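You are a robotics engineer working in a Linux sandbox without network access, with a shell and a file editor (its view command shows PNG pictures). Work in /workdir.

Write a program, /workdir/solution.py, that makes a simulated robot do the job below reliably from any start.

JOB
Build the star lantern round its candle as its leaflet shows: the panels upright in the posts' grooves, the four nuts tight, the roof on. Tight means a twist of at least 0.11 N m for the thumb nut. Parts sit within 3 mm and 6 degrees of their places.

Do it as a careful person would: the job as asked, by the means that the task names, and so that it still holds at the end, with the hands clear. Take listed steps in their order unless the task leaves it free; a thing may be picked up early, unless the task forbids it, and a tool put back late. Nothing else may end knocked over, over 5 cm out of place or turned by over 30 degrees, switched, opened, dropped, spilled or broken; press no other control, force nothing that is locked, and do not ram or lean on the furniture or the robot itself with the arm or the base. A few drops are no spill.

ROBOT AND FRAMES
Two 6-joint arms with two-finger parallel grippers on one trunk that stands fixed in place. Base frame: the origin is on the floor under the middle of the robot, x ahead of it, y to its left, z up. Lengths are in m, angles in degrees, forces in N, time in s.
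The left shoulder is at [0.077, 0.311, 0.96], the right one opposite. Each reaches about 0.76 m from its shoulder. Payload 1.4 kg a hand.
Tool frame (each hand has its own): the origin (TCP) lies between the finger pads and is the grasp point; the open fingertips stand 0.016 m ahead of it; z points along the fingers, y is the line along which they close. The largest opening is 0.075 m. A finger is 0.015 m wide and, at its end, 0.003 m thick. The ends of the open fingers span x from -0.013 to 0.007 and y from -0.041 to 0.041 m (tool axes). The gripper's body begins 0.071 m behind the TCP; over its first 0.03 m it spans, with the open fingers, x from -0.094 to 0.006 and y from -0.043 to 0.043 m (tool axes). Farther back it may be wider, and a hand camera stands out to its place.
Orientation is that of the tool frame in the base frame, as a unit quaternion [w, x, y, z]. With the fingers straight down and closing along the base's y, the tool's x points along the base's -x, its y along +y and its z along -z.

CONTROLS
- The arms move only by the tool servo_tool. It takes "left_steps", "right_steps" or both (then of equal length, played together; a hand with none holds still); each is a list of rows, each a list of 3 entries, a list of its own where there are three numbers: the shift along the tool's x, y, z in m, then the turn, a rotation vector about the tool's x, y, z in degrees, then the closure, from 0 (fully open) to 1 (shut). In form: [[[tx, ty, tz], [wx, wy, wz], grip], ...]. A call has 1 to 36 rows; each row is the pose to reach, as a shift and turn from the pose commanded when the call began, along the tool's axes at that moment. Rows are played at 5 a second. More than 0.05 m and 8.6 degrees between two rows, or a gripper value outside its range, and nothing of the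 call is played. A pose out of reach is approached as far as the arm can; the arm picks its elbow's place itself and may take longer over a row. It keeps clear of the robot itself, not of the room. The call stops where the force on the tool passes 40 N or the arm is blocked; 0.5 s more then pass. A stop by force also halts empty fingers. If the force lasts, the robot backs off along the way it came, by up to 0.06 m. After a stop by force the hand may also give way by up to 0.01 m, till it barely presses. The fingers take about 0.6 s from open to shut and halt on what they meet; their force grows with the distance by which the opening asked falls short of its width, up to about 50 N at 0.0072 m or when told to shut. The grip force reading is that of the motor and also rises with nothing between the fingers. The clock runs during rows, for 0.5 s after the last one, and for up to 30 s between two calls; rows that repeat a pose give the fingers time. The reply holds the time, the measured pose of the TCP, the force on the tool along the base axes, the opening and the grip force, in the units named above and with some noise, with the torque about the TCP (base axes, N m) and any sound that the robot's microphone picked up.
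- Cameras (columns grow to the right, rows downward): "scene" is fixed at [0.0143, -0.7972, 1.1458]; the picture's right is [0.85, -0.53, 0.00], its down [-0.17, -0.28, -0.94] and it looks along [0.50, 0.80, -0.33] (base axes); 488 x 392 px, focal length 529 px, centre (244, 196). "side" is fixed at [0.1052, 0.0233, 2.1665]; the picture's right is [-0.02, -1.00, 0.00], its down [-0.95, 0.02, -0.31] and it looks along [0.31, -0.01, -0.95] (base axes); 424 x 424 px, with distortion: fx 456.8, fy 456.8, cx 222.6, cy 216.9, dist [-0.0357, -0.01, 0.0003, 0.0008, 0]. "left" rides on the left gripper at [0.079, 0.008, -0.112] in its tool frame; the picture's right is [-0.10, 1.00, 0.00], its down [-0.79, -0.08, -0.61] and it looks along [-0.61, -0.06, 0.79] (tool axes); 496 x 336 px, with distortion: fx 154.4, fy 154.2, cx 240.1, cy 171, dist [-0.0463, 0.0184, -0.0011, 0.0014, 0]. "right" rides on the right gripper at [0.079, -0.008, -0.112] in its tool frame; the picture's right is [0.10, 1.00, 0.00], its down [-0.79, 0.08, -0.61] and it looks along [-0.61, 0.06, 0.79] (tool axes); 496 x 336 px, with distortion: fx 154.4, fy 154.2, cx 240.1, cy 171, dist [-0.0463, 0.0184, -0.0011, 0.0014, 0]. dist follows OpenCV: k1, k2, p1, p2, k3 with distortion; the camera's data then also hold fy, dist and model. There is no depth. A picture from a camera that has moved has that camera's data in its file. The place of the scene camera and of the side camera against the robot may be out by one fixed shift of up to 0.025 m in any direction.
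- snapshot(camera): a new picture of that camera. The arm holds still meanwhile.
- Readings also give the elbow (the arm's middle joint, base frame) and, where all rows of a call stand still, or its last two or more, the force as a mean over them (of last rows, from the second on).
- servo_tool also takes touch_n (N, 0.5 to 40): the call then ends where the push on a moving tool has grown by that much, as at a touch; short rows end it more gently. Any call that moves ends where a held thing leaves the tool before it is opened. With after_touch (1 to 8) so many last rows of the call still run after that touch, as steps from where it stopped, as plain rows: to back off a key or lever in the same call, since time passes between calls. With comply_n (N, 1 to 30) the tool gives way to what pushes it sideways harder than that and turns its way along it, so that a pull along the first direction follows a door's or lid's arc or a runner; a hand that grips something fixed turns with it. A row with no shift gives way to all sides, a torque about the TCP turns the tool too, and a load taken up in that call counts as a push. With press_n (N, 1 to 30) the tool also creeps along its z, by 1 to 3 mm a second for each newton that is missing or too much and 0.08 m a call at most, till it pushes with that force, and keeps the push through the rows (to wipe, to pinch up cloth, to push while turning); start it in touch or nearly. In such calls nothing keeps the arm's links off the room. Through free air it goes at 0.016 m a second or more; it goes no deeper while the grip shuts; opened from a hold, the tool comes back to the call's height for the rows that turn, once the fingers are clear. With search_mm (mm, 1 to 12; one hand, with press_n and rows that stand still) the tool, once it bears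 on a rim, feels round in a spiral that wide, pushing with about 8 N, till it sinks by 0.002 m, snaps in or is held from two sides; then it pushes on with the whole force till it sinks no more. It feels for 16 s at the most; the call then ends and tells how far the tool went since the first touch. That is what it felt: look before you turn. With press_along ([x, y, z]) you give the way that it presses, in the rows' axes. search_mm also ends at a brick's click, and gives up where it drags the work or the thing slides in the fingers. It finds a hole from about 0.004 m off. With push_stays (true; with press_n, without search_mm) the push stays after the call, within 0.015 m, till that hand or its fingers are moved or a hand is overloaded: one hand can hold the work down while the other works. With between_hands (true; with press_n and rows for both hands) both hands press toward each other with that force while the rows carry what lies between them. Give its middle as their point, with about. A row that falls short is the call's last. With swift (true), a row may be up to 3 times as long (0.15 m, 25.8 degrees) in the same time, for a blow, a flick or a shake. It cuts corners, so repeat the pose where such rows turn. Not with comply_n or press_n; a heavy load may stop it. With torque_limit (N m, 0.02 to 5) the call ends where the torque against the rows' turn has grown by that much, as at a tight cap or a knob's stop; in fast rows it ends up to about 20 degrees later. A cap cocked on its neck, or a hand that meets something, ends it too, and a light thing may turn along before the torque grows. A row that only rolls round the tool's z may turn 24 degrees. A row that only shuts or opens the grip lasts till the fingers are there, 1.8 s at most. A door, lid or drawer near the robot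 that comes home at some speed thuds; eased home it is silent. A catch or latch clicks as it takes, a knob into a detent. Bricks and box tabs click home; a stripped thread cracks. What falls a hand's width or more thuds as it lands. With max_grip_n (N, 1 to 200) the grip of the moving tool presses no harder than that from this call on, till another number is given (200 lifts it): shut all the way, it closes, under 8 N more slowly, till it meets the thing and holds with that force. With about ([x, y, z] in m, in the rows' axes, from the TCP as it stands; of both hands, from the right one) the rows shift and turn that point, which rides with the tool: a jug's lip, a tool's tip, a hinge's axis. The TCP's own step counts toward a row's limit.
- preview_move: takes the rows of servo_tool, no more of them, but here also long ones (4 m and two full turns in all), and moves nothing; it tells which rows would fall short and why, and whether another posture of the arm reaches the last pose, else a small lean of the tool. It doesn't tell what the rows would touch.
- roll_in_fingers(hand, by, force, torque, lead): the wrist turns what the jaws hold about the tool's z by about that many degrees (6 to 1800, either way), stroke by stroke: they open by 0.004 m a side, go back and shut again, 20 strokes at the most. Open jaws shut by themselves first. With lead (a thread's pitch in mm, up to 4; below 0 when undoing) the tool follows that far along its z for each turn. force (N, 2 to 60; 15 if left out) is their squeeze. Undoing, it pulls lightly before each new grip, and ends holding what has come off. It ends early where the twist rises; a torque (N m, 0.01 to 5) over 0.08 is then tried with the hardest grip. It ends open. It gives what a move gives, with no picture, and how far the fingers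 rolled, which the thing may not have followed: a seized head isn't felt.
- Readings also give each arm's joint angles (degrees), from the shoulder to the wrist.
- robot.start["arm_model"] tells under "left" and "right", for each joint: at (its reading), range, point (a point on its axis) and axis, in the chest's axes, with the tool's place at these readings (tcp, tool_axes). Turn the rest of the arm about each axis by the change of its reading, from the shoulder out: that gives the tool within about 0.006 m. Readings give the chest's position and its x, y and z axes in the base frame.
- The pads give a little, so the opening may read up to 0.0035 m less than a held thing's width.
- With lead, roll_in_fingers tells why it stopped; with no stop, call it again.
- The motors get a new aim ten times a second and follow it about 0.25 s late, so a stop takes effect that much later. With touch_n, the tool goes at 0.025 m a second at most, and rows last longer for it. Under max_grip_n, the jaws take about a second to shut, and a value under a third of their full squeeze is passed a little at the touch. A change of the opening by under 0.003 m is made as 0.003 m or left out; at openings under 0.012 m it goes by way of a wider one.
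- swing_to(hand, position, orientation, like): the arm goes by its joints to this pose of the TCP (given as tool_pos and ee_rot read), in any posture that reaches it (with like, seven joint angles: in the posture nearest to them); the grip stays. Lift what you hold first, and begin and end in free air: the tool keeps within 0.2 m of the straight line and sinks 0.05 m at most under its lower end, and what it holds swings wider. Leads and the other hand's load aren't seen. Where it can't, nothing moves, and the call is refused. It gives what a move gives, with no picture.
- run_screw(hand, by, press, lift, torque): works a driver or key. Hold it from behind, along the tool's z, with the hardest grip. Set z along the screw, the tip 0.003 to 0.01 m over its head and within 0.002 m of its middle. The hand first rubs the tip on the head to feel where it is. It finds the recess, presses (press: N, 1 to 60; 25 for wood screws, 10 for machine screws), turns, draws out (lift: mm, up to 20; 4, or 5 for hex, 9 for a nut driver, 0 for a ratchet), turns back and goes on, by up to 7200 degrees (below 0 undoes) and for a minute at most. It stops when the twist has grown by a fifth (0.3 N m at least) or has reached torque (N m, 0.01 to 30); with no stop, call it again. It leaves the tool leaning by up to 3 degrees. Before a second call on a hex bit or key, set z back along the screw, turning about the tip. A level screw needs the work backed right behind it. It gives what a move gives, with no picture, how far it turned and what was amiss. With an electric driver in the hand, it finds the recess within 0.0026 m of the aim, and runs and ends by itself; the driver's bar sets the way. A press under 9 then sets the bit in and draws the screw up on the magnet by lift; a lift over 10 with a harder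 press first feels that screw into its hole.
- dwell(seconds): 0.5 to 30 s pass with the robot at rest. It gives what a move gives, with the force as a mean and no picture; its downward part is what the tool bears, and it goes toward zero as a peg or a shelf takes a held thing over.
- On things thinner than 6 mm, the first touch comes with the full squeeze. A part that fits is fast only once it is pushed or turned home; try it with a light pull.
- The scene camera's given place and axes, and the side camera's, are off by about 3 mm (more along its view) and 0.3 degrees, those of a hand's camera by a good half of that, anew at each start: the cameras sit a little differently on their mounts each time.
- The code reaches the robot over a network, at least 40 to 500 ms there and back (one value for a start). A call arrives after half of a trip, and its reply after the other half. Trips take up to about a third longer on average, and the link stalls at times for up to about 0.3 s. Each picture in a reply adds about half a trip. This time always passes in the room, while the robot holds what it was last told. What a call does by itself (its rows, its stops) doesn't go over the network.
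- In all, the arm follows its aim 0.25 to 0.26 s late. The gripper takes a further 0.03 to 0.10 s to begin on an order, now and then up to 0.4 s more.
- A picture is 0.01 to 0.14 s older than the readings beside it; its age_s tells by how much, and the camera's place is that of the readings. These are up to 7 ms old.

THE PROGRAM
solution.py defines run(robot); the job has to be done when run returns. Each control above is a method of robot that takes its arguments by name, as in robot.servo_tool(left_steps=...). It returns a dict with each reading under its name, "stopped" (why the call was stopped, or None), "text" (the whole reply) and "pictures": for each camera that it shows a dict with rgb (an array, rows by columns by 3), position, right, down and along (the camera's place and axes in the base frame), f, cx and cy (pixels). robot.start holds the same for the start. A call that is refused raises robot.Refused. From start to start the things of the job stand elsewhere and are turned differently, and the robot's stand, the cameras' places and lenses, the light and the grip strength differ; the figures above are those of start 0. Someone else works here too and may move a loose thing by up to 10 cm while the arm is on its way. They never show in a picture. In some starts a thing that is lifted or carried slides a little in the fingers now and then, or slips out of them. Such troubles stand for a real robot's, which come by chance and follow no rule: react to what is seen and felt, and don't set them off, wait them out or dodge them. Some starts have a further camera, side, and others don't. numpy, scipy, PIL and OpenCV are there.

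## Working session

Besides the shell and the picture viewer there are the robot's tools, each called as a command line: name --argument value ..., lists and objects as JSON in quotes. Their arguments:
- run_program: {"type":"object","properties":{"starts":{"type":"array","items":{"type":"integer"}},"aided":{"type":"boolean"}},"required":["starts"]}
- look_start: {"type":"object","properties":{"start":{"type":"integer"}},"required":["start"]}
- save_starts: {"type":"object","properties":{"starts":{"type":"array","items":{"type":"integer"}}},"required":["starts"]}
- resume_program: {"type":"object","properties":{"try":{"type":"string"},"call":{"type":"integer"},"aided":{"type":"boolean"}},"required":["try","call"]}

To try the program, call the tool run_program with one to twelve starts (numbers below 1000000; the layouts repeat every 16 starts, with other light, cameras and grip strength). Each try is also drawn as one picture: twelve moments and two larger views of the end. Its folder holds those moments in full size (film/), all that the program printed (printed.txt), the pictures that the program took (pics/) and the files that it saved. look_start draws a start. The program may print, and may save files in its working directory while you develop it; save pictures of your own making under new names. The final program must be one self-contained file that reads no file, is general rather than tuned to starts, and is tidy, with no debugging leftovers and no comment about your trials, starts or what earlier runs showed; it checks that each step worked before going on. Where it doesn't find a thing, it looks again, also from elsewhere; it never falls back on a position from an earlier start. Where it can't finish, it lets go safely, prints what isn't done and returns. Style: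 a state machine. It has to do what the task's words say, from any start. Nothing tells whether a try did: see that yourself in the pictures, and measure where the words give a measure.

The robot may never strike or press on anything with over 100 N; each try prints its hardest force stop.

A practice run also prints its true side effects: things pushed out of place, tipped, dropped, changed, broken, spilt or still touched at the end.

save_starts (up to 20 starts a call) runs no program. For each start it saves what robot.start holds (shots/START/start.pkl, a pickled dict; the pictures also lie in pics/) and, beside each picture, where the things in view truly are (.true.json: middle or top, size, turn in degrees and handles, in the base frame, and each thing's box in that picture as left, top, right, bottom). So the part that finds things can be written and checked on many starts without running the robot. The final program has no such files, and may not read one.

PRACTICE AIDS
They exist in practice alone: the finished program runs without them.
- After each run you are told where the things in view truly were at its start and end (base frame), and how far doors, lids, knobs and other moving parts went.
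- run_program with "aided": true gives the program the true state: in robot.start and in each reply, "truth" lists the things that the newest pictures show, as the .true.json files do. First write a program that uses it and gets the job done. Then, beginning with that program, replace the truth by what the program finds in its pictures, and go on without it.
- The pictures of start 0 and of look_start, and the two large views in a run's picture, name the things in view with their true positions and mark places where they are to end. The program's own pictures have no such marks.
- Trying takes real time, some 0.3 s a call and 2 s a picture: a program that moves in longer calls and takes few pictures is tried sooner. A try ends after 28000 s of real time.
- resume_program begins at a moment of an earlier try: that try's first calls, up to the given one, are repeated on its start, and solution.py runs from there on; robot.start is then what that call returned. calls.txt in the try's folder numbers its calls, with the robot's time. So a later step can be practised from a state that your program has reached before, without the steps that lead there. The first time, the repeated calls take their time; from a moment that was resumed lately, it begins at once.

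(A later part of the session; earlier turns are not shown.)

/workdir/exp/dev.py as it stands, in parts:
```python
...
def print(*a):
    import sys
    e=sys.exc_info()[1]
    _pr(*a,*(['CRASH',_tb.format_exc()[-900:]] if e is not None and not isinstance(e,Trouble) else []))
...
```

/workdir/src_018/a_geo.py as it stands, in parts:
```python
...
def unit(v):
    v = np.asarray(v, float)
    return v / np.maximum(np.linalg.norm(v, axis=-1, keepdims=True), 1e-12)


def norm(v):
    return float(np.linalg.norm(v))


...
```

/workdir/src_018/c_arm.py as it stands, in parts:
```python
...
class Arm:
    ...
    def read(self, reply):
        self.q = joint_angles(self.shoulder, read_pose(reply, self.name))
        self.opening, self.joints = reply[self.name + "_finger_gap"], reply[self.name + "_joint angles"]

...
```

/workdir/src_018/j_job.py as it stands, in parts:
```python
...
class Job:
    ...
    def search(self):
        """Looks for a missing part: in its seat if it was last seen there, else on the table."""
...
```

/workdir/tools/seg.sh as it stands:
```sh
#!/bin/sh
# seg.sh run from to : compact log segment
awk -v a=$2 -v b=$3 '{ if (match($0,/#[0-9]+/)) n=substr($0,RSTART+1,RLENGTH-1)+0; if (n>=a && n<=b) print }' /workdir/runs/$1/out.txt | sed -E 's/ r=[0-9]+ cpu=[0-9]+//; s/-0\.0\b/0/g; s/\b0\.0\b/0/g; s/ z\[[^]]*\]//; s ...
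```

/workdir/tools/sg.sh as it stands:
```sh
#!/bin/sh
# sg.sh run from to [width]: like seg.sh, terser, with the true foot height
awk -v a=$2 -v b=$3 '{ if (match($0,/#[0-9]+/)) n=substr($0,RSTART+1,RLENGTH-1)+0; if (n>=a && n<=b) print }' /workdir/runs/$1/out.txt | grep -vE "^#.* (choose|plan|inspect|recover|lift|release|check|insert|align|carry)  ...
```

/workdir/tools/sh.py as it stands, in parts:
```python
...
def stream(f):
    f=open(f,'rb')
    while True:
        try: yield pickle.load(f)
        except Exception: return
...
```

View /workdir/runs/018_start89/film.png

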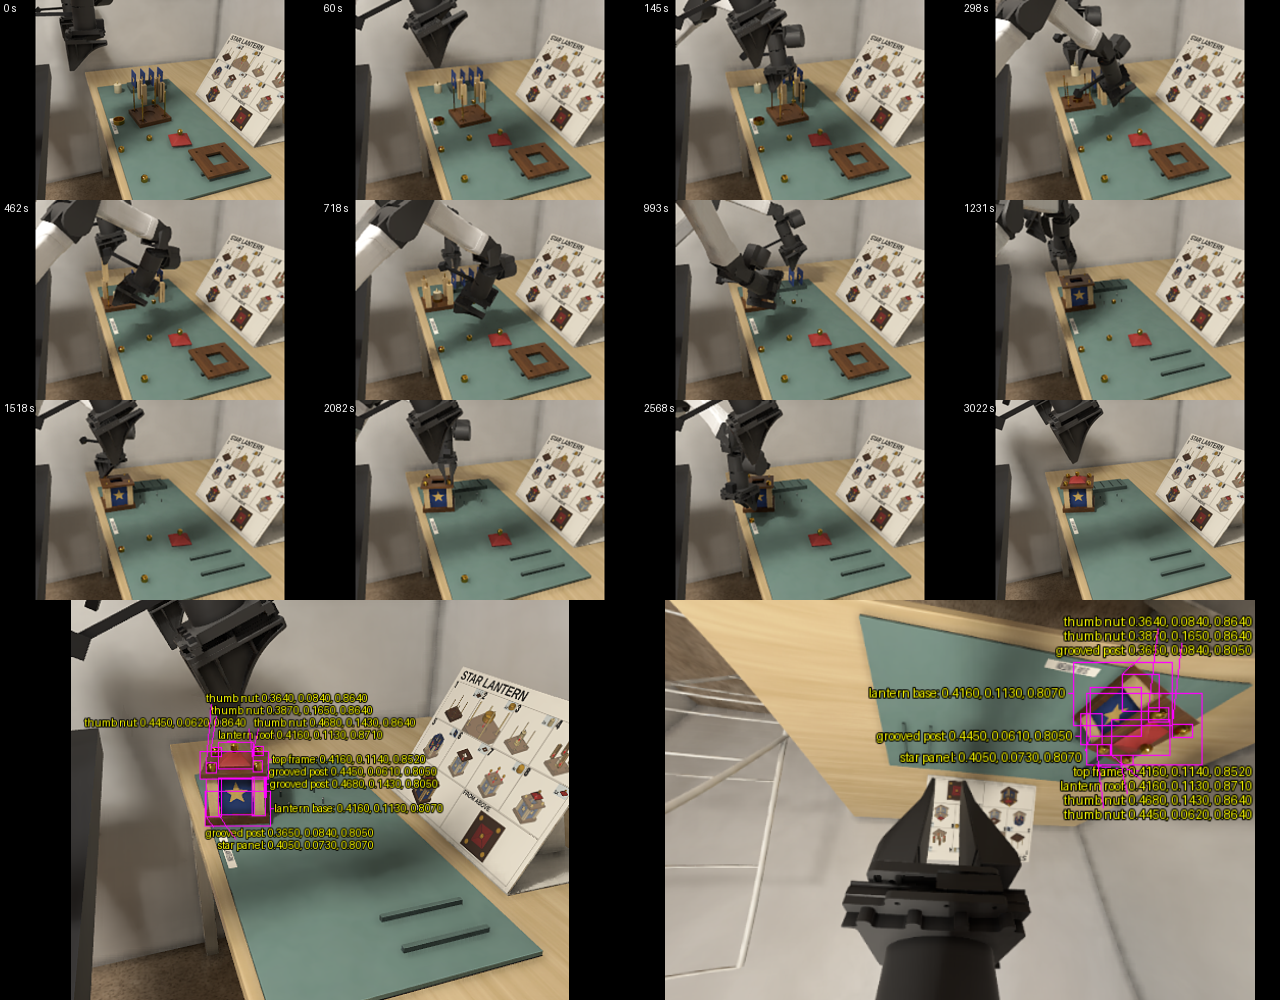

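```bash
cd /workdir; sed -n 200,310p src/d_view.py; cat tools/sh.py
```

```text
        columns = np.c_[self.slopes, self.shift, 0.35 * self.rim, 0.1 * self.across]
        A = columns.T @ (columns * weight[:, None])
        A = A[:6, :7] - A[:6, 7:] @ np.linalg.solve(A[7:, 7:] + np.eye(3), A[7:, :7])
        return A[:, :6], A[:, 6]

    def support(self):
        """For each point how well the picture bears it out, from 0 to 1."""
        return self.strength * np.exp(-0.5 * (self.shift / 0.6) ** 2)


def spread(shift, turn, height=None, lean=None):
    """Standard deviations of a nudge from mm and degrees; height and lean default to shift and turn."""
    height, lean = shift if height is None else height, turn if lean is None else lean
    return np.r_[np.array([shift, shift, height]) * MM, np.array([lean, lean, turn]) * DEG]


# How a part may be pushed about where it lies, and how far its edges are sought, in pixels.
PUSH, REACHES = spread(5, 6, 0.1, 0.1), (14, 9, 6, 3.5, 2, 1.5)


def refine(views, shape, T, screens, deviations, reaches, axes=np.eye(3)):
    """Draws a shape's pose to the edges in the views. The deviations of its middle are along the axes."""
    for reach in reaches:
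        middle = pose(apply(T, shape.centre), axes)
        J = twists(middle) @ spun(axes) * deviations
        outlines = [o for o in (Outline(view, shape, T, view.screens + screens, reach) for view in views) if len(o)]
        step = np.zeros(6)
        for ease in (2.5, 1.0) if outlines else ():
            A, b = map(sum, zip(*(o.evidence(J @ step, ease * (0.4 + 0.2 * reach)) for o in outlines)))
            step = np.linalg.solve(J.T @ A @ J + np.eye(6), J.T @ b)
        T = middle @ nudged(np.eye(4), step * deviations) @ inv(middle) @ T
    return T


Merit = collections.namedtuple("Merit", "total edges tones area")


def merit(views, shape, T, screens):
    """How well views bear a pose out: a sum to compare poses by, the shares of its rim and its tone, and its area."""
    total = rim = borne = area = matched = 0.0
    for view in views:
        outline = Outline(view, shape, T, view.screens + screens, 1.5)
        support = outline.support()
        seen, share = tone_match(view, shape, T, view.screens + screens)
        total += (support - np.where(outline.rim, 0.3, 0.15)).sum() + seen * (share - 0.5) / 12
        rim, borne = rim + outline.rim.sum(), borne + support[outline.rim].sum()
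        area, matched = area + seen, matched + seen * share
    return Merit(total, borne / (rim + 10), matched / (area + 30), area)


def visible_skin(view, shape, T, screens):
    """The points on a posed shape's faces that a view shows, with their tones and their areas in pixels."""
    points, normals = apply(T, shape.skin[:, :3]), shape.skin[:, 3:6] @ T[:3, :3].T
    rays = view.eye - points
    area = (rays * normals).sum(1) / np.linalg.norm(rays, axis=1) ** 3 * shape.patch * view.focal[0] ** 2
    good = view.project(points)[1] & (area > 0)
    good[good] = in_sight(view.eye, points[good], screens + [(shape, T, -0.4 * MM)])
    return points[good], shape.skin[good, 6].astype(int), area[good]


def tone_match(view, shape, T, screens):
    """The visible area of a posed shape in pixels, and the share of it that has the shape's tones."""
    points, tones, area = visible_skin(view, shape, T, screens)
    uv = view.project(points)[0]
    matched = sum(area[tones == tone] @ view.chance(tone, uv[tones == tone]) for tone in np.unique(tones))
    return area.sum(), matched / max(area.sum(), 1e-9)


def hunt(views, shape, T, screens, half):
    """The best pose of a shape that has been pushed from T by up to half, and turned by up to 45 degrees."""
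    steps = np.arange(-half, half + MM, 8 * MM)
    shifts, tried = np.array([(x, y, 0) for x in steps for y in steps]), []
    masks = [view.open_part(view.screens, T[2, 3] + 0.05) for view in views]
    for turn in range(-40, 41, 10):
        turned, score = T @ pose(R=rot_z(turn * DEG)), np.zeros(len(shifts))
        for view, mask in zip(views, masks):
            points, tones, area = visible_skin(view, shape, turned, [])
            for tone in np.unique(tones):
                uv, good = view.project(points[tones == tone] + shifts[:, None])
                score += (good * pixels(mask, uv) * (view.chance(tone, uv) - 0.35)) @ area[tones == tone]
        tried.append((score.max(), shifted(turned, shifts[score.argmax()])))
    tried.sort(key=lambda entry: -entry[0])
    found = [refine(views, shape, start, screens, PUSH, REACHES) for _, start in tried[:4]]
    return max(found, key=lambda T: merit(views, shape, T, screens).total)


def groove_votes(view, T, screens):
    """For each side of a post, how strongly a view speaks for a groove in it: as a stripe, and as a notch in the top."""
    votes, light = np.zeros(4), np.log(view.image.sum(2) + 20)
    screens = view.screens + screens + [(SHAPES["post"], T, 0)]
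    across, high = np.meshgrid(np.linspace(-6, 6, 17), np.linspace(6, 80, 20))
    for k in range(4):
        side = T @ pose(R=rot_z(k * np.pi / 2))
        points = apply(side, np.stack([np.full(high.shape, 10.2), across, high], -1) * MM)
        uv, good = view.project(points)
        uv = uv[(good & in_sight(view.eye, points.reshape(-1, 3), screens).reshape(high.shape)).all(1)]
        if len(uv) >= 4:
            width = abs(unit(uv[-1, 8] - uv[0, 8])[::-1] * [1, -1] @ (uv[:, -1] - uv[:, 0]).mean(0))
            rows = pixels(light, uv)
            profile = np.median(rows - rows[:, [0, 1, -2, -1]].mean(1, keepdims=True), axis=0)
            dark, bright = sorted([profile[:2].mean(), profile[-2:].mean()])
            stripe = max(profile[3:-3].max() - bright, dark - profile[3:-3].min()) > 0.07
            votes[k] += (3 if stripe else -3) if width > 5.5 else 1.5 * stripe
        points = apply(side, np.array([(7.4, -6, 85.3), (7.4, 0, 85.3), (7.4, 6, 85.3), (2.4, 0, 85.3)]) * MM)
        uv, good = view.project(points)
        span = uv[2] - uv[0]
        size = min(0.42 * norm(span), abs(unit(span)[::-1] * [1, -1] @ (uv[3] - uv[1])))
        if size > 2 and good.all() and in_sight(view.eye, points, screens).all():
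            one, notch, other = pixels(light, uv[:3])
            votes[k] += 2 if max(min(one, other) - notch, notch - max(one, other)) > 0.13 else -1
    return votes
# sh.py run cols half scale calls... : pictures with overlays, cropped round the current thing (half=0: whole); n or n:x,y ; suffix r = raw
exec(open('/workdir/tools/lib.py').read())
def stream(f):
    f=open(f,'rb')
    while True:
        try: yield pickle.load(f)
        except Exception: return
def looks(run,want=None):
    d=f'/workdir/runs/{run}';n0=int(open(d+'/first.txt').read()) if os.path.exists(d+'/first.txt') else 0
    P={e[0]:e for e in stream(d+'/poses.pkl')}
    A={h:type('A',(),{'mat_colours':[]}) for h in HANDS}
    for n,e in enumerate(stream(d+'/log.pkl')):
        if want is not None and n+n0>max(want): return
        if n and e[0]=='snapshot' and want is not None and n+n0 not in want and (n<150 or n%3==0): A[e[1]['camera']].mat_colours.append(mat_colour(log_colours(e[2]['pictures'][e[1]['camera']]['rgb'])))
        if n and e[0]=='snapshot' and (want is None or n+n0 in want):
            v=View(e[2]['pictures'][e[1]['camera']],A[e[1]['camera']]);p=P.get(n+n0)
            if not p: yield n+n0,v,[],None,None;continue
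            _,name,v.T,things,arms,state,cur,known=p;k=HANDS.index(name);v.name=name
            v.screens=[(gripper_shape(round(o/MM)),F[6],1.5*MM) for F,o in arms]+[(CAMERA,arms[1-k][0][6],3*MM)]
            yield n+n0,v,things,(sum(known[:cur]) if cur is not None and known[cur] else None),state
def others(things,i): return [(SHAPES[k],T,.2*MM) for j,(k,T) in enumerate(things) if j and j!=i]+[(STANDS,things[0][1],0)]
if __name__=='__main__':
    run,cols,half,sc=sys.argv[1],int(sys.argv[2]),int(sys.argv[3]),float(sys.argv[4]);ims=[]
    A=[(int(a.split(':')[0].rstrip('r')),a) for a in sys.argv[5:]];L={e[0]:e for e in looks(run,{n for n,_ in A})}
    for n,a in A:
        _,v,things,cur,state=L[n];im=cv2.resize(v.rgb,None,fx=sc,fy=sc,interpolation=cv2.INTER_CUBIC if sc>1 else cv2.INTER_AREA)
        for i,(k,T) in enumerate(things if 'r' not in a else []):
            o=Outline(v,SHAPES[k],T,v.screens+others(things,i),1.5)
            if len(o):
                for uv,d,s in zip(o.uv,o.shift,o.strength):
                    cv2.circle(im,tuple(np.round(((uv+.5)*sc-.5)*16).astype(int)),9 if sc>1.5 else 4,(0,255,255) if abs(d)<.7 and s>.1 else (255,0,255),-1,cv2.LINE_AA,4)
        if half:
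            c=np.array(list(map(int,a.split(':')[1].split(',')))) if ':' in a else v.project(apply(things[cur][1],SHAPES[things[cur][0]].centre*[1,1,.5]))[0] if cur is not None else v.size/2
            h=int(half*sc);x,y=np.clip((c*sc).astype(int),h,np.array(im.shape[1::-1])-h);im=im[y-h:y+h,x-h:x+h]
        ims.append(im)
    sheet(ims,cols,'/workdir/o.png',labels=[a for _,a in A])
```

```bash
cd /workdir; tools/sg.sh 018_start93 770 912 150 | grep -v "^twist#" | cut -c1-150; echo; tools/sg.sh 018_start93 1010 1080 150 | grep -v "^twist#"| cut -c1-150
```

```text
turn#770 stop=None M[0.02 0.00 0.04] F[1 -1 2] roll108.3 lag[2.3 -1.0 4.3 0.2 -0.7 0.5]
#772 t=1727 screw nut left turned2048
L774 l g[-0.2 0 -4.1 0 -0.1 0] m22,84 base[352.4 48.5] 87.8
turn#777 stop=stopped in row 22 (left hand): the torque grew by the amount asked; the commanded pose is now the measured one M[0.08 0.03 -0.06] F[-1 2
#780 t=1747 tighten nut left turned2250
L782 l g[-0.2 0 -4.5 0 0 0] m24,85 base[352.4 48.6] 87.8
L820 r m00,17
L822 r m01,01
#822 t=1841 take nut left seat=0 at[355 -57 757] tilt0 yaw-0 tool 0/0 slant0 open29 stop0 c1
L827 l grasp[0.4 13.9 -57.2 -3.6 -0.1 -0.3] m27,68
follow nut [0 0 0 0 0 0] m[6.15 0.27 0.68 152.05]
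L829 l grasp[3.6 26.6 -35.6 -6.2 1.0 0.2] m34,67
L831 l grasp[3.8 26.0 -35.5 -6.0 1.1 0] m31,70
L833 l grasp[3.7 26.1 -35.6 -6.2 1.2 -0.2] m34,70
!take: the nut is not in the fingers
#837 t=1876 search nut
L840 r
L842 r
L844 r
L846 r m41,86
L848 r m43,80
#848 t=1904 take nut left seat=0 at[355 -58 757] tilt0 yaw-5 tool 0/0 slant0 open29 stop0 c1
L852 l grasp[-1.2 6.8 -52.7 -1.4 -0.6 -0.4] m51,75
L854 l grasp[-1.6 5.3 -5.2 -1.1 -0.5 0.1] m00,00
L856 l grasp[-0.3 3.2 -0.9 -0.4 -0.2 0] m00,00
L858 l grasp[-0.8 3.1 -1.5 -0.3 -0.1 0] m00,00
M860 [] [-34.2 -64.3 -99.1] aim[1.1 -1.5 -6.4] F[2 -3 -1]
M861 [0] [-33.0 -65.1 -96.7] aim[2.1 -2.2 -0.1] F[-2 3 -0]
L862 l g[-33.5 -65.9 -95.9 -0.5 -0.9 24.5] in[0.7 0 0.5 0 0.5 0] m15,46
L864 l g[-1.7 -0.3 12.2 0.6 0.3 -0.2] in[0.8 0 0.4 0 0.8 0] m28,70
follow base [-36.7 -16.4 0 0 0 -36.0] m[142.57 0.39 0.66 6521.22]
!align: the nut is not over its seat
L866 l g[66.5 35.4 25.4 1.3 0 35.8] in[0.9 0 0 0 1.2 0] m33,70
#867 t=1950 redirect nut
#868 t=1958 put nut
L869 l g[-3.7 1.6 16.8 0.7 0.7 0] in[0.1 0 -0.2 0 0.5 0] m30,73
L875 lr g[-1.4 1.3 0.2 -0.1 0.4 -0.2] m39,77
L877 r m55,84
L879 r m41,82
#879 t=1976 take nut right seat=0 at[469 -478 748] tilt0 yaw-2 tool 0/0 slant0 open29 stop0 c1
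L882 r grasp[2.2 2.3 -46.5 0 -0.2 -0.1] m48,81
L884 r grasp[0.5 0.5 -0.5 -0.1 0 0.1] m29,80
M886 [] [144.2 -446.2 -107.6] aim[-0.8 2.2 -6.0] F[-6 3 -2]
M887 [0] [145.9 -447.8 -107.2] aim[0.8 0.6 -1.6] F[-2 0 -0]
L888 r g[145.7 -448.6 -106.8 -0.3 -0.1 -45.2] in[-0.5 -0.1 -0.1 0 -0.3 0] m39,73
L891 r g[0 -1.0 13.5 -0.2 0.2 0] in[-0.4 -0.1 -0.2 0 -0.1 0] m24,75
L893 r g[-1.2 0.1 11.2 0.1 -0.1 0.4] in[-0.4 -0.1 -0.3 0 -0.1 0] m24,74
L895 r g[-1.2 0.6 10.3 0 0.1 0.1] in[-0.4 0 -0.4 0 0 0] m25,73
L897 r g[-1.0 1.1 10.9 0.1 -0.1 0.1] in[-0.4 0 -0.4 0 0 0] m27,74
L899 r g[-1.1 0.5 9.7 -0.1 0.1 0.2] in[-0.4 0 -0.5 0 0 0] m27,75
L901 r g[-1.4 0.6 10.0 0 0 0.3] in[-0.3 0 -0.6 0 -0.1 0] m25,73
L903 r g[-1.1 0.2 10.3 -0.2 0.1 0.2] in[-0.3 0 -0.6 0 -0.1 0] m25,72
M904 [1.2] [-1.0 -0.6 0.5] aim[-0.9 -0.5 3.1] F[-0 -1 2]
L905 r g[-1.3 0.6 1.1 0.3 0.1 0.1] in[-0.4 0 -0.8 -0.1 0.1 0] m25,73
L910 lr g[-0.9 0.3 0.6 -0.1 1.0 0.1] m45,85
#910 t=2042 mount nut
#910 t=2042 screw nut right turned0

L1025 l m39,80
L1027 l m36,79
#1027 t=2349 take nut left seat=1 at[413 107 757] tilt0 yaw2 tool 0/0 slant0 open29 stop0 c1L
L1031 l grasp[-2.4 2.8 -46.2 -0.5 -0.7 -0.6] m40,76
L1033 l grasp[0.5 2.4 -1.0 -0.8 0.2 -0.4] m24,71
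L1035 l grasp[1.0 0.7 1.2 -0.4 0.3 -0.3] m23,73
M1037 [] [39.1 72.8 -99.6] aim[0.5 1.4 -7.0] F[3 -2 -3]
M1038 [0] [39.5 72.4 -99.3] aim[0.7 1.0 -2.7] F[-1 2 -0]
L1039 l g[40.3 72.4 -99.0 0.1 -1.1 88.2] in[-1.3 0 -1.5 0 -0.3 0] m26,68
L1041 l g[-3.0 0.7 17.6 0.3 0.1 0] in[-1.5 0 -1.9 0 -0.2 0] m25,64
follow base [33.5 -7.1 0 0 0 -28.8] m[92.02 0.46 0.54 7407.05]
!align: the nut is not over its seat
L1043 l g[-35.3 39.0 29.4 1.1 0.7 28.9] in[-1.0 -0.1 -1.9 0 -0.5 0] m30,68
#1043 t=2391 redirect nut
#1044 t=2398 put nut
L1045 l g[-2.0 -0.8 18.5 0.2 0 -0.1] in[0 0 -0.1 0 0.1 0] m27,59
L1051 lr g[-1.9 2.1 0.6 0.2 -1.1 -0.2] m36,72
L1053 l m49,85
L1055 l m58,84
#1055 t=2419 take nut left seat=1 at[323 154 757] tilt0 yaw-2 tool 0/0 slant0 open29 stop0 c1L
L1058 l grasp[0.7 0.5 -45.2 -0.1 -0.2 -0.3] m61,81
L1060 l grasp[0.9 0.4 -0.7 -0.4 0 -0.1] m42,85
M1062 [] [-84.7 155.9 -97.4] aim[-2.2 1.7 -4.7] F[-0 0 -1]
M1063 [0] [-82.9 155.2 -97.9] aim[-0.5 0.9 -1.2] F[1 0 0]
L1064 l g[-82.5 155.2 -97.8 0.4 0.5 -65.6] in[-1.2 -0.1 0.2 0 -0.1 0] m46,82
L1066 l g[-1.5 0.8 15.2 0.1 0.1 -0.2] in[-1.2 0 0.2 0 0.2 0] m30,81
L1068 l g[-1.2 -0.4 9.2 0.2 0 -0.2] in[-1.2 0 0.2 0 0.3 0] m30,82
L1070 l g[-1.1 0 11.4 0.2 0 0] in[-1.2 0 0.1 0 0.5 0] m32,82
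L1072 l g[-0.1 0 9.8 0 0.1 0.1] in[-1.1 0 0.1 0 0.7 0] m30,82
M1073 [1.2] [-0.3 0.5 0.2] aim[-0.2 0.4 2.7] F[-1 2 -0]
L1074 l g[-0.4 0.5 0.6 -0.1 -0.1 0.2] in[-1.1 0 0.1 0 1.0 0] m30,81
L1079 lr g[-0.1 0.5 -0.3 -1.1 0.7 0.2] m42,84
#1079 t=2472 mount nut
#1079 t=2472 screw nut left turned0
```

```bash
cd /workdir; tools/sg.sh 018_start89 305 375 140 | cut -c1-140; echo; tools/sg.sh 018_start94 430 500 140 | cut -c1-140
```

```text
L307 lr g[0.4 -1.0 -0.5 0 0 -0.9] m57,77
L309 l m32,78
L312 l m52,79
#312 t=707 take panel left seat=3 at[520 260 795] tilt2 yaw91 tool 2/0 slant0 open16 stop0 c0
L315 l grasp[-0.8 -0.4 -48.0 0.4 0.2 0.1] m29,79
follow panel [0 0 0 0 0 0] m[19.68 0.29 0.79 350.71]
L317 l grasp[0.7 0.5 0.9 -0.2 0.3 0] m23,79
M319 [] [143.6 135.0 7.0] aim[-0.4 -0.5 -4.7] F[-1 -0 0]
M320 [0] [144.7 136.6 7.1] aim[0.4 0.9 -0.6] F[1 -0 1]
L321 l g[144.8 135.6 6.9 -3.0 0.7 -179.0] in[-0.5 -0.3 -0.4 0.1 0.1 0] m43,92
L326 lr g[-0.2 -0.1 109.0 -0.3 -0.5 0.2] in[-0.8 -0.2 -0.2 0.1 0.1 -0.1] m44,55
L329 lr g[-0.1 -1.4 85.6 -0.2 -0.1 -0.2] in[-0.9 -0.2 -0.2 0.1 0 -0.1] m41,50
L332 lr g[-0.6 -1.0 86.2 0 0 0] in[-0.9 -0.2 -0.2 0.2 0 -0.1] m38,49
L335 lr g[-0.4 -0.8 87.4 -0.1 0 -0.1] in[-0.9 -0.2 -0.2 0.2 -0.1 -0.1] m40,52
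L338 lr g[0.3 -0.9 86.9 -0.2 -0.1 0] in[-0.9 -0.2 -0.2 0.2 -0.1 -0.2] m36,52
follow panel [0.4 -1.9 3.3 -2.5 0.4 0] m[25.79 0.42 0.56 634.63]
L341 lr g[0.2 -0.7 87.9 -0.5 0 -0.1] in[-0.1 0 -0.3 0 -0.2 0] m38,54
M342 [0] [1.5 -0.1 83.2] aim2,1 F[-0 0 3]
L344 lr g[1.4 1.3 83.6 0.6 -1.1 0] in[1.0 0 -0.6 0 0.5 0] m45,57
M345 [] [1.0 1.4 86.9] aim4,9 F[-2 1 -2]
M346 [1.0] [0.2 -0.3 75.3] aim[0.1 -0.1 1.3] F[-4 2 -1]
L348 lr g[0.3 -1.6 75.4 -0.6 -0.1 -0.1] in[0.7 0 -0.9 0 0.2 0.1] m45,51
M349 [0.6] [-0.4 -0.9 43.4] aim[-0.4 -0.5 2.9] F[0 -0 1]
L351 lr g[-0.2 -1.7 43.5 -0.5 -0.1 -0.1] in[0.5 -0.1 -1.2 0 0 0.1] m34,45
M352 [0.6] [0.4 0 12.8] aim2,6 F[1 -1 1]
L354 lr g[0.3 -0.5 12.4 -0.2 -0.4 0.1] in[0.7 0 -0.9 0 0.2 0.1] m32,45
M355 [0.6] [0.7 0.4 6.2] aim4,6 F[-1 0 4]
L357 lr g[0.5 -0.1 6.3 -0.1 -0.4 0.1] in[0.8 0 -1.0 0 0.2 0.1] m34,46
M358 [1.2] [0 0.1 5.9] aim[-0.2 0.2 8.4] F[2 -1 4]
L360 lr g[0.2 0.2 6.1 -0.1 -0.3 0.1] in[0.7 0 -1.0 -0.1 0.1 0.1] m29,45
M361 [2.0] [0.1 0 5.9] aim[-0.1 0 8.4] F[4 -2 3]
L363 lr g[0.3 0.4 6.0 0 -0.3 0] in[0.7 0 -1.0 -0.1 0.1 0.1] m28,45
!insert: the panel does not go in
L365 l g[-0.2 0.4 110.4 -0.1 -0.2 0.1] in[0.7 0.1 -1.0 -0.1 0 0.1] m30,45
#366 t=820 redirect panel
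L370 lr g[-1.0 1.5 104.7 1.2 -0.2 0] in[0.4 -0.1 3.7 0 1.2 0] m48,72
L373 lr g[0.2 0.1 86.1 0.1 0 -0.2] in[0 0 0.1 0 0 0] m52,72
M374 [0] [-0.4 -0.7 75.8] aim[-0.4 -0.5 1.8] F[0 1 0]

M430 [0] [-0.2 -0.2 74.9] aim[-0.1 0.1 0.9] F[0 0 0]
L432 lr g[0.2 -0.6 74.8 -0.5 0 0.1] in[0.1 -0.2 0.8 0.1 -0.1 -0.1] m44,59
M433 [0.6] [-0.1 -0.5 42.4] aim[0.1 -0.4 1.9] F[-1 2 -1]
L435 lr g[0.5 -0.8 42.2 -0.4 0 0.1] in[-0.4 -0.2 0.9 0.1 -0.4 -0.1] m34,48
M436 [0.6] [-0.7 -0.1 9.3] aim[-0.3 0 2.3] F[1 -0 0]
L438 lr g[-0.4 0 9.0 -0.2 0.2 0.1] in[-0.7 -0.2 1.0 0 -0.5 -0.1] m25,45
M439 [0.6] [0.8 -0.9 1.3] aim[0.5 -0.6 3.8] F[0 0 1]
L441 lr g[0.7 -1.0 1.1 -0.4 -0.2 0] in[-0.9 -0.1 1.2 0 -0.6 -0.1] m24,45
L446 lr g[-0.6 -1.7 0.5 -0.4 0.7 0.5] m30,46
follow panel [0 0 0 0 0 0] m[13.14 0.30 0.46 735.79]
L448 l m33,78
L450 l m33,78
#450 t=996 take panel left seat=0 at[552 236 794] tilt1 yaw90 tool 6/6 slant3 open16 stop0 c1
L454 l grasp[3.1 0 -46.7 0.1 0.1 0.6] m32,78
L456 l grasp[-0.5 0.6 0.8 0 0 -0.4] m25,75
M458 [] [99.5 115.1 5.3] aim[-1.6 0 -5.6] F[9 1 -1]
M459 [0] [100.3 114.8 4.9] aim[-0.9 -0.4 -2.0] F[-1 -1 -1]
L460 l g[100.3 112.6 4.8 -1.3 -0.5 1.4] in[3.0 0.1 0 -0.2 1.3 0] m44,83
L465 lr g[0 2.8 110.9 1.6 -0.4 0.4] in[0.4 0.1 0.1 -0.1 -0.3 -0.1] m49,72
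L468 lr g[0.4 -0.3 88.5 -0.2 -0.1 0] in[0.6 0.1 0.2 0 -0.2 -0.1] m52,78
M469 [0] [0.4 -0.3 75.8] aim[0.2 -0.1 1.8] F[-0 0 0]
L471 lr g[0.9 -0.4 76.2 -0.3 -0.2 0] in[0.7 0.1 -0.4 0 0 -0.1] m54,76
M472 [0.6] [0.2 -0.4 43.0] aim[0.1 -0.2 2.6] F[0 1 0]
L474 lr g[0.6 -0.2 43.0 0.1 -0.1 0.2] in[0.6 0.1 -0.7 0 -0.3 -0.1] m47,79
M475 [0.6] [0.4 0.2 9.6] aim3,0 F[-5 0 -1]
L477 lr g[0.6 -0.3 9.3 0.3 -0.2 0] in[0.3 0.1 -0.6 0 -0.5 -0.2] m33,74
M478 [0.6] [0.6 -0.3 1.6] aim[0.4 -0.2 4.1] F[2 -0 1]
L480 lr g[0.7 -0.3 1.4 -0.1 -0.2 0.4] in[0.4 0 -0.7 0.1 -0.5 -0.2] m27,66
follow panel [-0.1 -1.0 4.3 -3.4 -0.1 0] m[12.99 0.38 0.72 337.28]
M481 [1.2] [0.5 -1.0 6.2] aim[0.2 -0.2 8.7] F[4 -1 2]
L483 lr g[0.6 -1.4 6.3 -0.3 -0.3 0.2] in[-0.3 0 0 0 -0.3 0] m37,61
M484 [2.0] [0.9 -0.8 5.9] aim[0.4 -0.1 8.4] F[-9 3 2]
L486 lr g[0.8 -1.2 5.8 -0.2 -0.3 0.2] in[-0.6 0.1 0.1 0 -0.8 0] m33,63
!insert: the panel does not go in
L488 l g[0.7 0.9 113.4 2.7 -0.1 0] in[-3.2 0.3 0 -0.2 -3.5 0] m35,66
#489 t=1085 redirect panel
L493 lr g[0.9 -1.0 103.9 -0.2 0 -0.1] in[-0.5 -0.2 3.5 0.1 0.7 0] m51,78
L496 lr g[0.9 0.7 87.6 0 -0.1 0.3] in[-0.1 0 0.1 0 -0.1 0] m50,78
L499 lr g[1.1 0.5 88.2 0 -0.3 0.3] in[-0.1 -0.1 0.1 0 -0.1 0] m52,79
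```

```bash
cd /workdir; tools/sg.sh 018_start92 195 245 140 | cut -c1-140; echo; tools/sg.sh 018_start84 955 1000 140 | cut -c1-140; echo;  tools/sg.sh 018_start94 80 100 140;  tools/sg.sh 018_start94 215 245 140
```

```text
L198 lr g[0.1 -0.8 -0.5 -0.5 0.1 0.4] m45,79
L201 l m51,81
L203 l m48,72
#203 t=470 take post left seat=2 at[458 20 792] tilt0 yaw-0 tool 12/12 slant0 open32 stop0 c1
L206 l grasp[0.8 -0.9 -47.2 -0.3 -0.5 -0.3] m48,70 v[5.0 8.0 -5.0 -2.0]
L208 l grasp[0.3 -0.1 -0.2 0.1 0.1 -0.2] m49,66 v[7.0 13.0 -6.0 -3.0]
M210 [] [132.5 38.2 -0.2] aim[-0.2 0.2 -4.9] F[-6 3 -1]
M211 [0] [132.1 38.9 -0.4] aim[-0.7 1.0 -1.2] F[-1 2 0]
L212 l g[132.4 38.1 -0.9 -0.2 0.2 -0.5] in[-0.9 0.1 0.5 -0.1 -0.4 0] m48,70
L216 lr g[-1.9 1.5 113.9 0 -0.1 -0.2] in[-0.2 0 -0.1 0 -0.2 0.1] m51,73 v[7.0 13.0 -6.0 -3.0]
L219 lr g[0.2 0.2 108.0 -0.1 -0.1 -0.2] in[-0.4 0 0 0.1 -0.3 0.1] m47,73 v[10.5 15.0 -7.0 -7.0]
M220 [1.2] [-0.6 -0.7 96.5] aim[-0.7 -0.7 1.4] F[-2 3 -1]
L222 lr g[-0.1 -0.6 96.6 -0.1 -0.1 0.4] in[-0.8 0 0.1 0.1 -0.6 0.2] m46,77
M223 [0.6] [0.2 0.1 52.6] aim0,5 F[-4 4 -2]
L225 lr g[0.2 0.2 52.5 0.1 -0.4 -0.1] in[-0.5 0 0.1 0.1 -0.3 0.2] m40,72
M226 [0.6] [-0.2 -0.1 8.2] aim[-0.1 0 1.1] F[2 -2 0]
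L228 lr g[-0.1 0.1 7.7 0.2 -0.1 0] in[-0.3 0.1 0.2 0 0 0.2] m33,65
M229 [1.2] [-0.3 -0.5 3.2] aim[-0.5 -0.4 5.7] F[-1 0 3]
L231 lr g[0 -0.3 3.5 -0.1 -0.2 0.6] in[-0.3 0.1 0.2 0 0 0.2] m33,63
M232 [] [-0.5 -0.5 6.3] aim[-0.6 -0.4 -0.3] F[-2 1 -1]
M233 [2.0] [-0.4 -0.8 3.3] aim[-0.6 -0.5 5.8] F[-1 0 3]
L235 lr g[0.2 -0.1 3.4 0 -0.2 0.5] in[-0.1 0.1 0.2 0 0.2 0.1] m34,66
M236 [] [-0.6 -0.1 4.9] aim[-0.5 -0.3 -1.6] F[-1 1 -1]
M237 [2.8] [-0.2 -0.5 3.3] aim[-0.4 0 5.8] F[-0 1 3]
L239 lr g[0.2 0.1 3.5 -0.1 -0.2 0.1] in[0.1 0.1 0.1 0 0.3 0.1] m37,67
M240 [] [-0.1 -0.8 6.7] aim[-0.2 -0.6 0.2] F[-2 2 -1]
M241 [1.6] [-0.3 -0.5 3.5] aim[-0.6 -0.2 5.9] F[-1 1 2]
L243 lr g[0.2 0.1 3.5 -0.1 -0.2 0.4] in[0.1 0.1 0 0 0.3 0.1] m34,67
!insert: the post does not go in
L245 l g[-0.7 -0.3 111.0 0 -0.1 0.3] in[-0.7 -0.1 1.0 0.1 0.2 0.1] m45,70

L955 r m56,86
L957 r m43,83
#957 t=2109 take nut right seat=2 at[494 -225 757] tilt0 yaw3 tool 24/24 slant0 open29 stop0 c3
L960 r grasp[1.8 -0.9 -49.1 0.1 0 0.4] m56,76
L962 r grasp[-0.1 -0.1 -2.2 0.4 0.3 -0.4] m35,84
L964 r grasp[-0.1 0.4 -0.6 0.2 0.3 -0.7] m44,83
M966 [] [120.3 -387.7 -96.9] aim[-2.1 -0.3 -4.4] F[1 0 -1]
M967 [0] [121.3 -387.1 -96.7] aim[-1.3 0.2 -0.3] F[-2 -0 -0]
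L968 r g[122.3 -387.7 -96.3 -0.1 -0.2 -83.5] in[0.2 0.1 0.6 0 -0.3 0] m41,80
L971 r g[-2.5 -0.8 14.9 -0.2 0.4 -0.3] in[-0.9 0 -0.1 0 -0.7 0] m21,67
L973 r g[-3.5 0.9 6.6 -0.6 0.6 0.4] in[-0.9 0 -0.1 0 -1.1 0] m24,69
L975 r g[-1.3 0.9 9.4 -0.4 0.3 0.1] in[-1.0 0 -0.1 0 -1.3 0] m28,66
L977 r g[-1.4 1.5 12.3 0 0.3 -0.1] in[-1.0 0 -0.1 0 -1.5 0] m28,68
L979 r g[-0.9 1.4 12.2 0 -0.1 0] in[-1.0 -0.1 -0.1 0 -1.6 0] m27,68
L981 r g[0.7 0.7 12.5 -0.2 -0.1 -0.1] in[-1.0 -0.1 -0.1 0 -1.6 0] m26,67
M982 [1.2] [0.8 0 4.2] aim6,0 F[-1 -5 -1]
L983 r g[0.6 0.9 4.8 0.2 -0.6 0.1] in[-1.1 -0.1 -0.1 0 -1.7 0] m28,67
M984 [] [0.5 0.5 10.3] aim4,4 F[-0 -0 0]
M985 [2.0] [1.0 0.7 4.5] aim7,6 F[-2 -3 0]
L986 r g[0.8 1.8 4.8 0.3 -0.7 0] in[-1.1 -0.1 -0.2 0 -1.8 0] m28,69
M987 [] [0.3 -0.2 9.2] aim[0.2 -0.2 1.4] F[-1 -6 -2]
M988 [2.8] [1.9 0 4.3] aim[1.6 -0.1 6.7] F[-1 -2 3]
L989 r g[2.0 0.5 4.8 0.2 -0.9 0] in[-1.1 -0.1 -0.2 0 -1.8 0] m28,69
M990 [] [0.8 -0.1 9.8] aim[0.6 -0.1 2.0] F[-1 -4 -1]
M991 [1.6] [1.1 1.2 5.0] aim9,1.0 F[3 10 3]
L992 r g[1.5 1.4 4.9 0.2 -0.5 0] in[-1.0 -0.1 -0.2 0 -1.9 0] m28,66
!insert: the nut does not go in
L994 r g[1.9 1.4 19.8 -0.2 -0.8 0.3] in[-0.9 -0.1 -0.3 0 -1.5 0] m26,71
#995 t=2200 redirect nut
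#997 t=2210 put nut
L998 r g[2.9 0.4 21.5 0.8 -0.5 0.6] in[-0.1 0 0.4 0 -0.8 0] m13,77
follow nut [0 -1.3 3.3 -1.8 -0.1 0] m[13.92 0.44 0.80 236.84]

L83 lr g[-1.2 -0.2 -0.7 0.1 -0.3 -0.3] m22,82
L85 r m41,90
L87 r m08,79
#87 t=217 take cup left seat=0 at[404 -0 756] tilt0 yaw-3 tool 18/18 slant0 open52 stop0 c1
L91 l grasp[-1.9 2.4 -47.1 -0.2 -0.3 0.3] m01,00
follow cup [0 0 0 0 0 0] m[-67.45 0.01 0.00 954.13]
!take: the cup is not where it was
#91 t=231 search cup
L94 r
L96 r
L98 r
L100 r m27,83
L216 lr g[0 0.2 -0.2 -0.1 -0.1 -0.3] in[-1.2 -0.2 0.5 0.2 -0.5 0.3] m47,75
L221 lr g[0.2 0.2 -0.1 0.2 0 -1.8] m44,77
L223 l m42,80
L225 l m38,72
#225 t=528 take post left seat=3 at[507 63 792] tilt0 yaw-1 tool 12/12 slant0 open32 stop0 c1
!take: the right arm finds no way back
L235 l m43,81
L237 l m47,77
#237 t=558 take post left seat=0 at[507 63 792] tilt0 yaw-1 tool 12/12 slant0 open32 stop0 c1
L245 l grasp[1.8 1.0 -47.7 -0.6 0.2 -0.3] m46,74 v[5.0 8.0 -8.0 -5.0]
```

```bash
cd /workdir; export OMP_NUM_THREADS=1 OPENBLAS_NUM_THREADS=1; python tools/sh.py 018_start89 4 60 2.6 337 338 340 341 337r 338r 340r 341r
```

```text
(no output)
```

View /workdir/o.png

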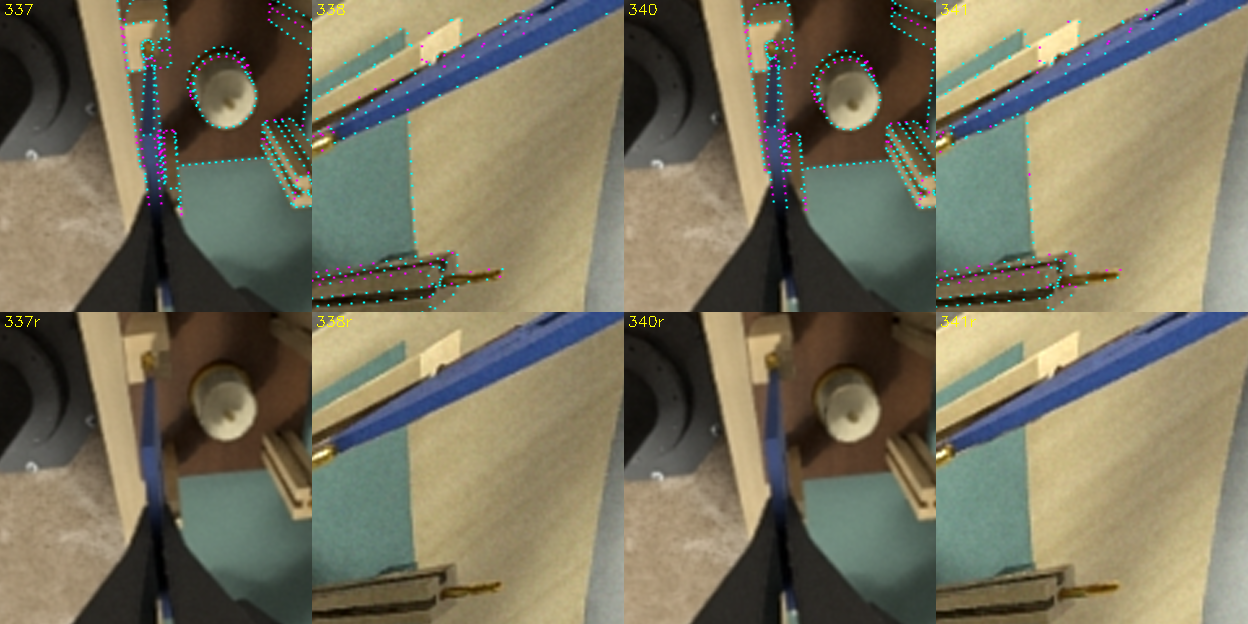

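```bash
cd /workdir; export OMP_NUM_THREADS=1 OPENBLAS_NUM_THREADS=1; cat > /tmp/a.py <<'E'
exec(open('/workdir/tools/sh.py').read().split("if __name__")[0])
import re
rows=[]
for d in sorted(glob.glob('/workdir/runs/01[78]_*')):
    L=open(d+'/out.txt').read().split('\n');P={e[0]:e for e in stream(d+'/poses.pkl')}
    cur=None
    for l in L:
        p=l.split()
        if l.startswith('#') and len(p)>5:
            if p[4]=='take' and p[5]=='panel': hand=p[6];edge='open75' in l
            if p[4]=='align' and p[5]=='panel': cur=dict(run=d[-11:],n=int(p[0][1:]),jump=[],ang=None,edge=edge,looks=0,bad=0);rows.append(cur)
            elif p[4] not in('insert',): cur=None
        elif cur and 'look#' in l:
            n=int(re.search(r'look#(\d+)',l)[1]);cur['looks']+=1
            if cur['ang'] is None and len(p[1])==2:
                _,name,T,things,arms,state,k,known=P[n];Tp=things[sum(known[:k])][1];r=unit(T[:3,3]-Tp[:3,3]);cur['ang']=np.degrees(np.arcsin(abs(r@Tp[:3,1])));cur['d']=norm(T[:3,3]-Tp[:3,3])
        elif cur and 'follow panel' in l: cur['jump'].append(l.split('m[')[0].split('panel')[1].strip())
        elif cur and l.startswith('setback'): cur['bad']=1
rows.sort(key=lambda r:r['ang'] if r['ang'] is not None else -1)
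print(len(rows),[None if r['ang'] is None else round(r['ang']) for r in rows])
for r in rows:
    if r['jump'] or r['bad']: print(r)
E
python /tmp/a.py; tools/sg.sh 018_start92 245 300 140 | cut -c1-140 | head -24
```

```text
95 [3, 4, 5, 6, 6, 6, 6, 6, 6, 7, 7, 7, 7, 7, 8, 8, 8, 9, 10, 12, 13, 13, 13, 13, 13, 14, 14, 14, 14, 14, 15, 15, 15, 16, 17, 19, 20, 21, 22, 23, 24, 25, 27, 27, 27, 31, 31, 32, 33, 34, 35, 36, 36, 36, 37, 38, 38, 38, 39, 39, 40, 40, 44, 47, 50, 51, 51, 54, 54, 54, 54, 55, 55, 55, 56, 56, 57, 58, 58, 59, 61, 62, 64, 65, 65, 65, 66, 66, 66, 66, 66, 66, 71, 73, 73]
{'run': '017_start71', 'n': 509, 'jump': [], 'ang': np.float64(3.1010264959988927), 'edge': True, 'looks': 9, 'bad': 1, 'd': 0.21207463736249288}
{'run': '018_start89', 'n': 323, 'jump': ['[0.4 -1.9 3.3 -2.5 0.4 0.0]'], 'ang': np.float64(3.904375917936409), 'edge': False, 'looks': 13, 'bad': 1, 'd': 0.21270360554245216}
{'run': '017_start72', 'n': 435, 'jump': ['[-0.4 0.0 0.4 -0.0 -0.0 0.0]'], 'ang': np.float64(12.048737830954476), 'edge': True, 'looks': 7, 'bad': 0, 'd': 0.15937253753866712}
{'run': '017_start71', 'n': 475, 'jump': [], 'ang': np.float64(12.882164871745328), 'edge': True, 'looks': 9, 'bad': 1, 'd': 0.2179085295893962}
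{'run': '017_start78', 'n': 470, 'jump': ['[0.1 2.2 0.8 0.4 -0.3 0.2]'], 'ang': np.float64(13.08869745353535), 'edge': False, 'looks': 9, 'bad': 0, 'd': 0.18663365431586706}
{'run': '018_start94', 'n': 461, 'jump': ['[-0.1 -1.0 4.3 -3.4 -0.1 0.0]'], 'ang': np.float64(13.5918294821205), 'edge': False, 'looks': 8, 'bad': 1, 'd': 0.14927531517242057}
{'run': '018_start83', 'n': 498, 'jump': ['[-0.1 -0.6 1.2 4.3 -0.1 -0.0]'], 'ang': np.float64(27.167434755499652), 'edge': False, 'looks': 10, 'bad': 0, 'd': 0.23668920278106625}
{'run': '018_start85', 'n': 548, 'jump': ['[-0.1 -0.2 -2.1 -0.5 0.2 0.2]'], 'ang': np.float64(34.51659652612298), 'edge': True, 'looks': 5, 'bad': 0, 'd': 0.15399453530990265}
{'run': '018_start87', 'n': 520, 'jump': ['[-0.0 -0.1 -1.2 -1.0 0.5 -0.0]'], 'ang': np.float64(43.755653056973685), 'edge': True, 'looks': 6, 'bad': 0, 'd': 0.17695616679613535}
{'run': '017_start75', 'n': 486, 'jump': ['[0.1 -0.1 -9.9 -0.1 -0.1 -0.5]'], 'ang': np.float64(56.698312468579886), 'edge': False, 'looks': 7, 'bad': 0, 'd': 0.17800948986268694}
{'run': '018_start84', 'n': 399, 'jump': ['[-0.3 -0.1 0.7 0.1 -1.2 0.0]'], 'ang': np.float64(65.68564083207274), 'edge': False, 'looks': 7, 'bad': 0, 'd': 0.2579883835018903}
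L245 l g[-0.7 -0.3 111.0 0 -0.1 0.3] in[-0.7 -0.1 1.0 0.1 0.2 0.1] m45,70
#246 t=561 redirect post
L250 lr g[0.2 -0.5 110.9 -0.4 -0.1 -0.1] in[0.1 -0.1 -0.8 0.1 -0.3 0.1] m46,77 v[10.5 15.0 -7.0 -7.0]
L253 lr g[-0.3 -0.9 108.5 -0.2 -0.1 -0.1] in[0.1 -0.1 -0.8 0.1 -0.4 0.1] m46,78 v[14.0 17.0 -8.0 -11.0]
L256 lr g[-0.2 -1.2 110.0 -0.2 -0.1 -0.2] in[0.1 -0.1 -0.8 0.1 -0.4 0.1] m46,76 v[14.0 17.0 -8.0 -11.0]
L259 lr g[-0.3 0.3 107.2 -0.1 0.1 -0.2] in[0.1 -0.1 -0.8 0.1 -0.4 0.2] m45,77 v[14.0 17.0 -8.0 -11.0]
M260 [1.2] [-0.3 0.3 96.4] aim[-0.4 0.4 1.4] F[-0 0 1]
L262 lr g[-0.1 0.2 96.7 -0.3 -0.2 0.1] in[-0.1 -0.1 -1.0 0.1 -0.6 0.2] m44,75
M263 [0.6] [0.3 -0.6 55.0] aim[-0.1 0 4.1] F[0 0 1]
L265 lr g[-0.2 0.3 55.2 0.1 -0.3 -0.1] in[0.4 -0.1 -1.0 0.1 -0.2 0.2] m41,75
M266 [0.6] [-0.5 -0.1 9.3] aim[-0.7 -0.2 2.2] F[-4 5 -1]
L268 lr g[-0.1 0.4 9.3 0.2 -0.2 0.2] in[0.4 0 -0.9 0.1 -0.2 0.1] m36,66
M269 [1.2] [-0.5 -0.3 -0.3] aim[-0.8 -0.2 2.2] F[-1 1 0]
L271 lr g[-0.1 0.4 -0.3 0.2 -0.2 0.6] in[0.6 0 -1.0 0.1 0 0.1] m33,66
L276 lr g[0.1 0 -0.5 0.1 -0.1 0.5] m41,70
L278 l m40,85
L281 l m47,73
#281 t=622 take post left seat=0 at[535 76 792] tilt0 yaw-89 tool 18/18 slant0 open32 stop0 c1
L284 l grasp[-0.9 1.0 -47.2 0 -0.2 -1.3] m50,71 v[2.0 2.0 -5.0 -5.0]
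L286 l grasp[0.9 -0.1 1.2 0 0.1 0.2] m52,73 v[4.0 4.0 -6.0 -9.0]
M288 [] [124.1 13.2 0.4] aim[0.4 0.2 -4.3] F[2 -2 -1]
M289 [0] [122.6 13.9 -1.0] aim[-1.0 0.9 -1.6] F[1 0 -0]
L290 l g[123.3 13.4 -1.1 -0.1 -0.4 89.8] in[-2.4 -0.2 -0.2 0.1 -0.6 0] m48,68
L294 lr g[-1.7 1.4 113.6 0 -0.1 0] in[-1.5 0.1 1.6 0 -0.7 -0.1] m43,78 v[4.0 4.0 -6.0 -9.0]
```

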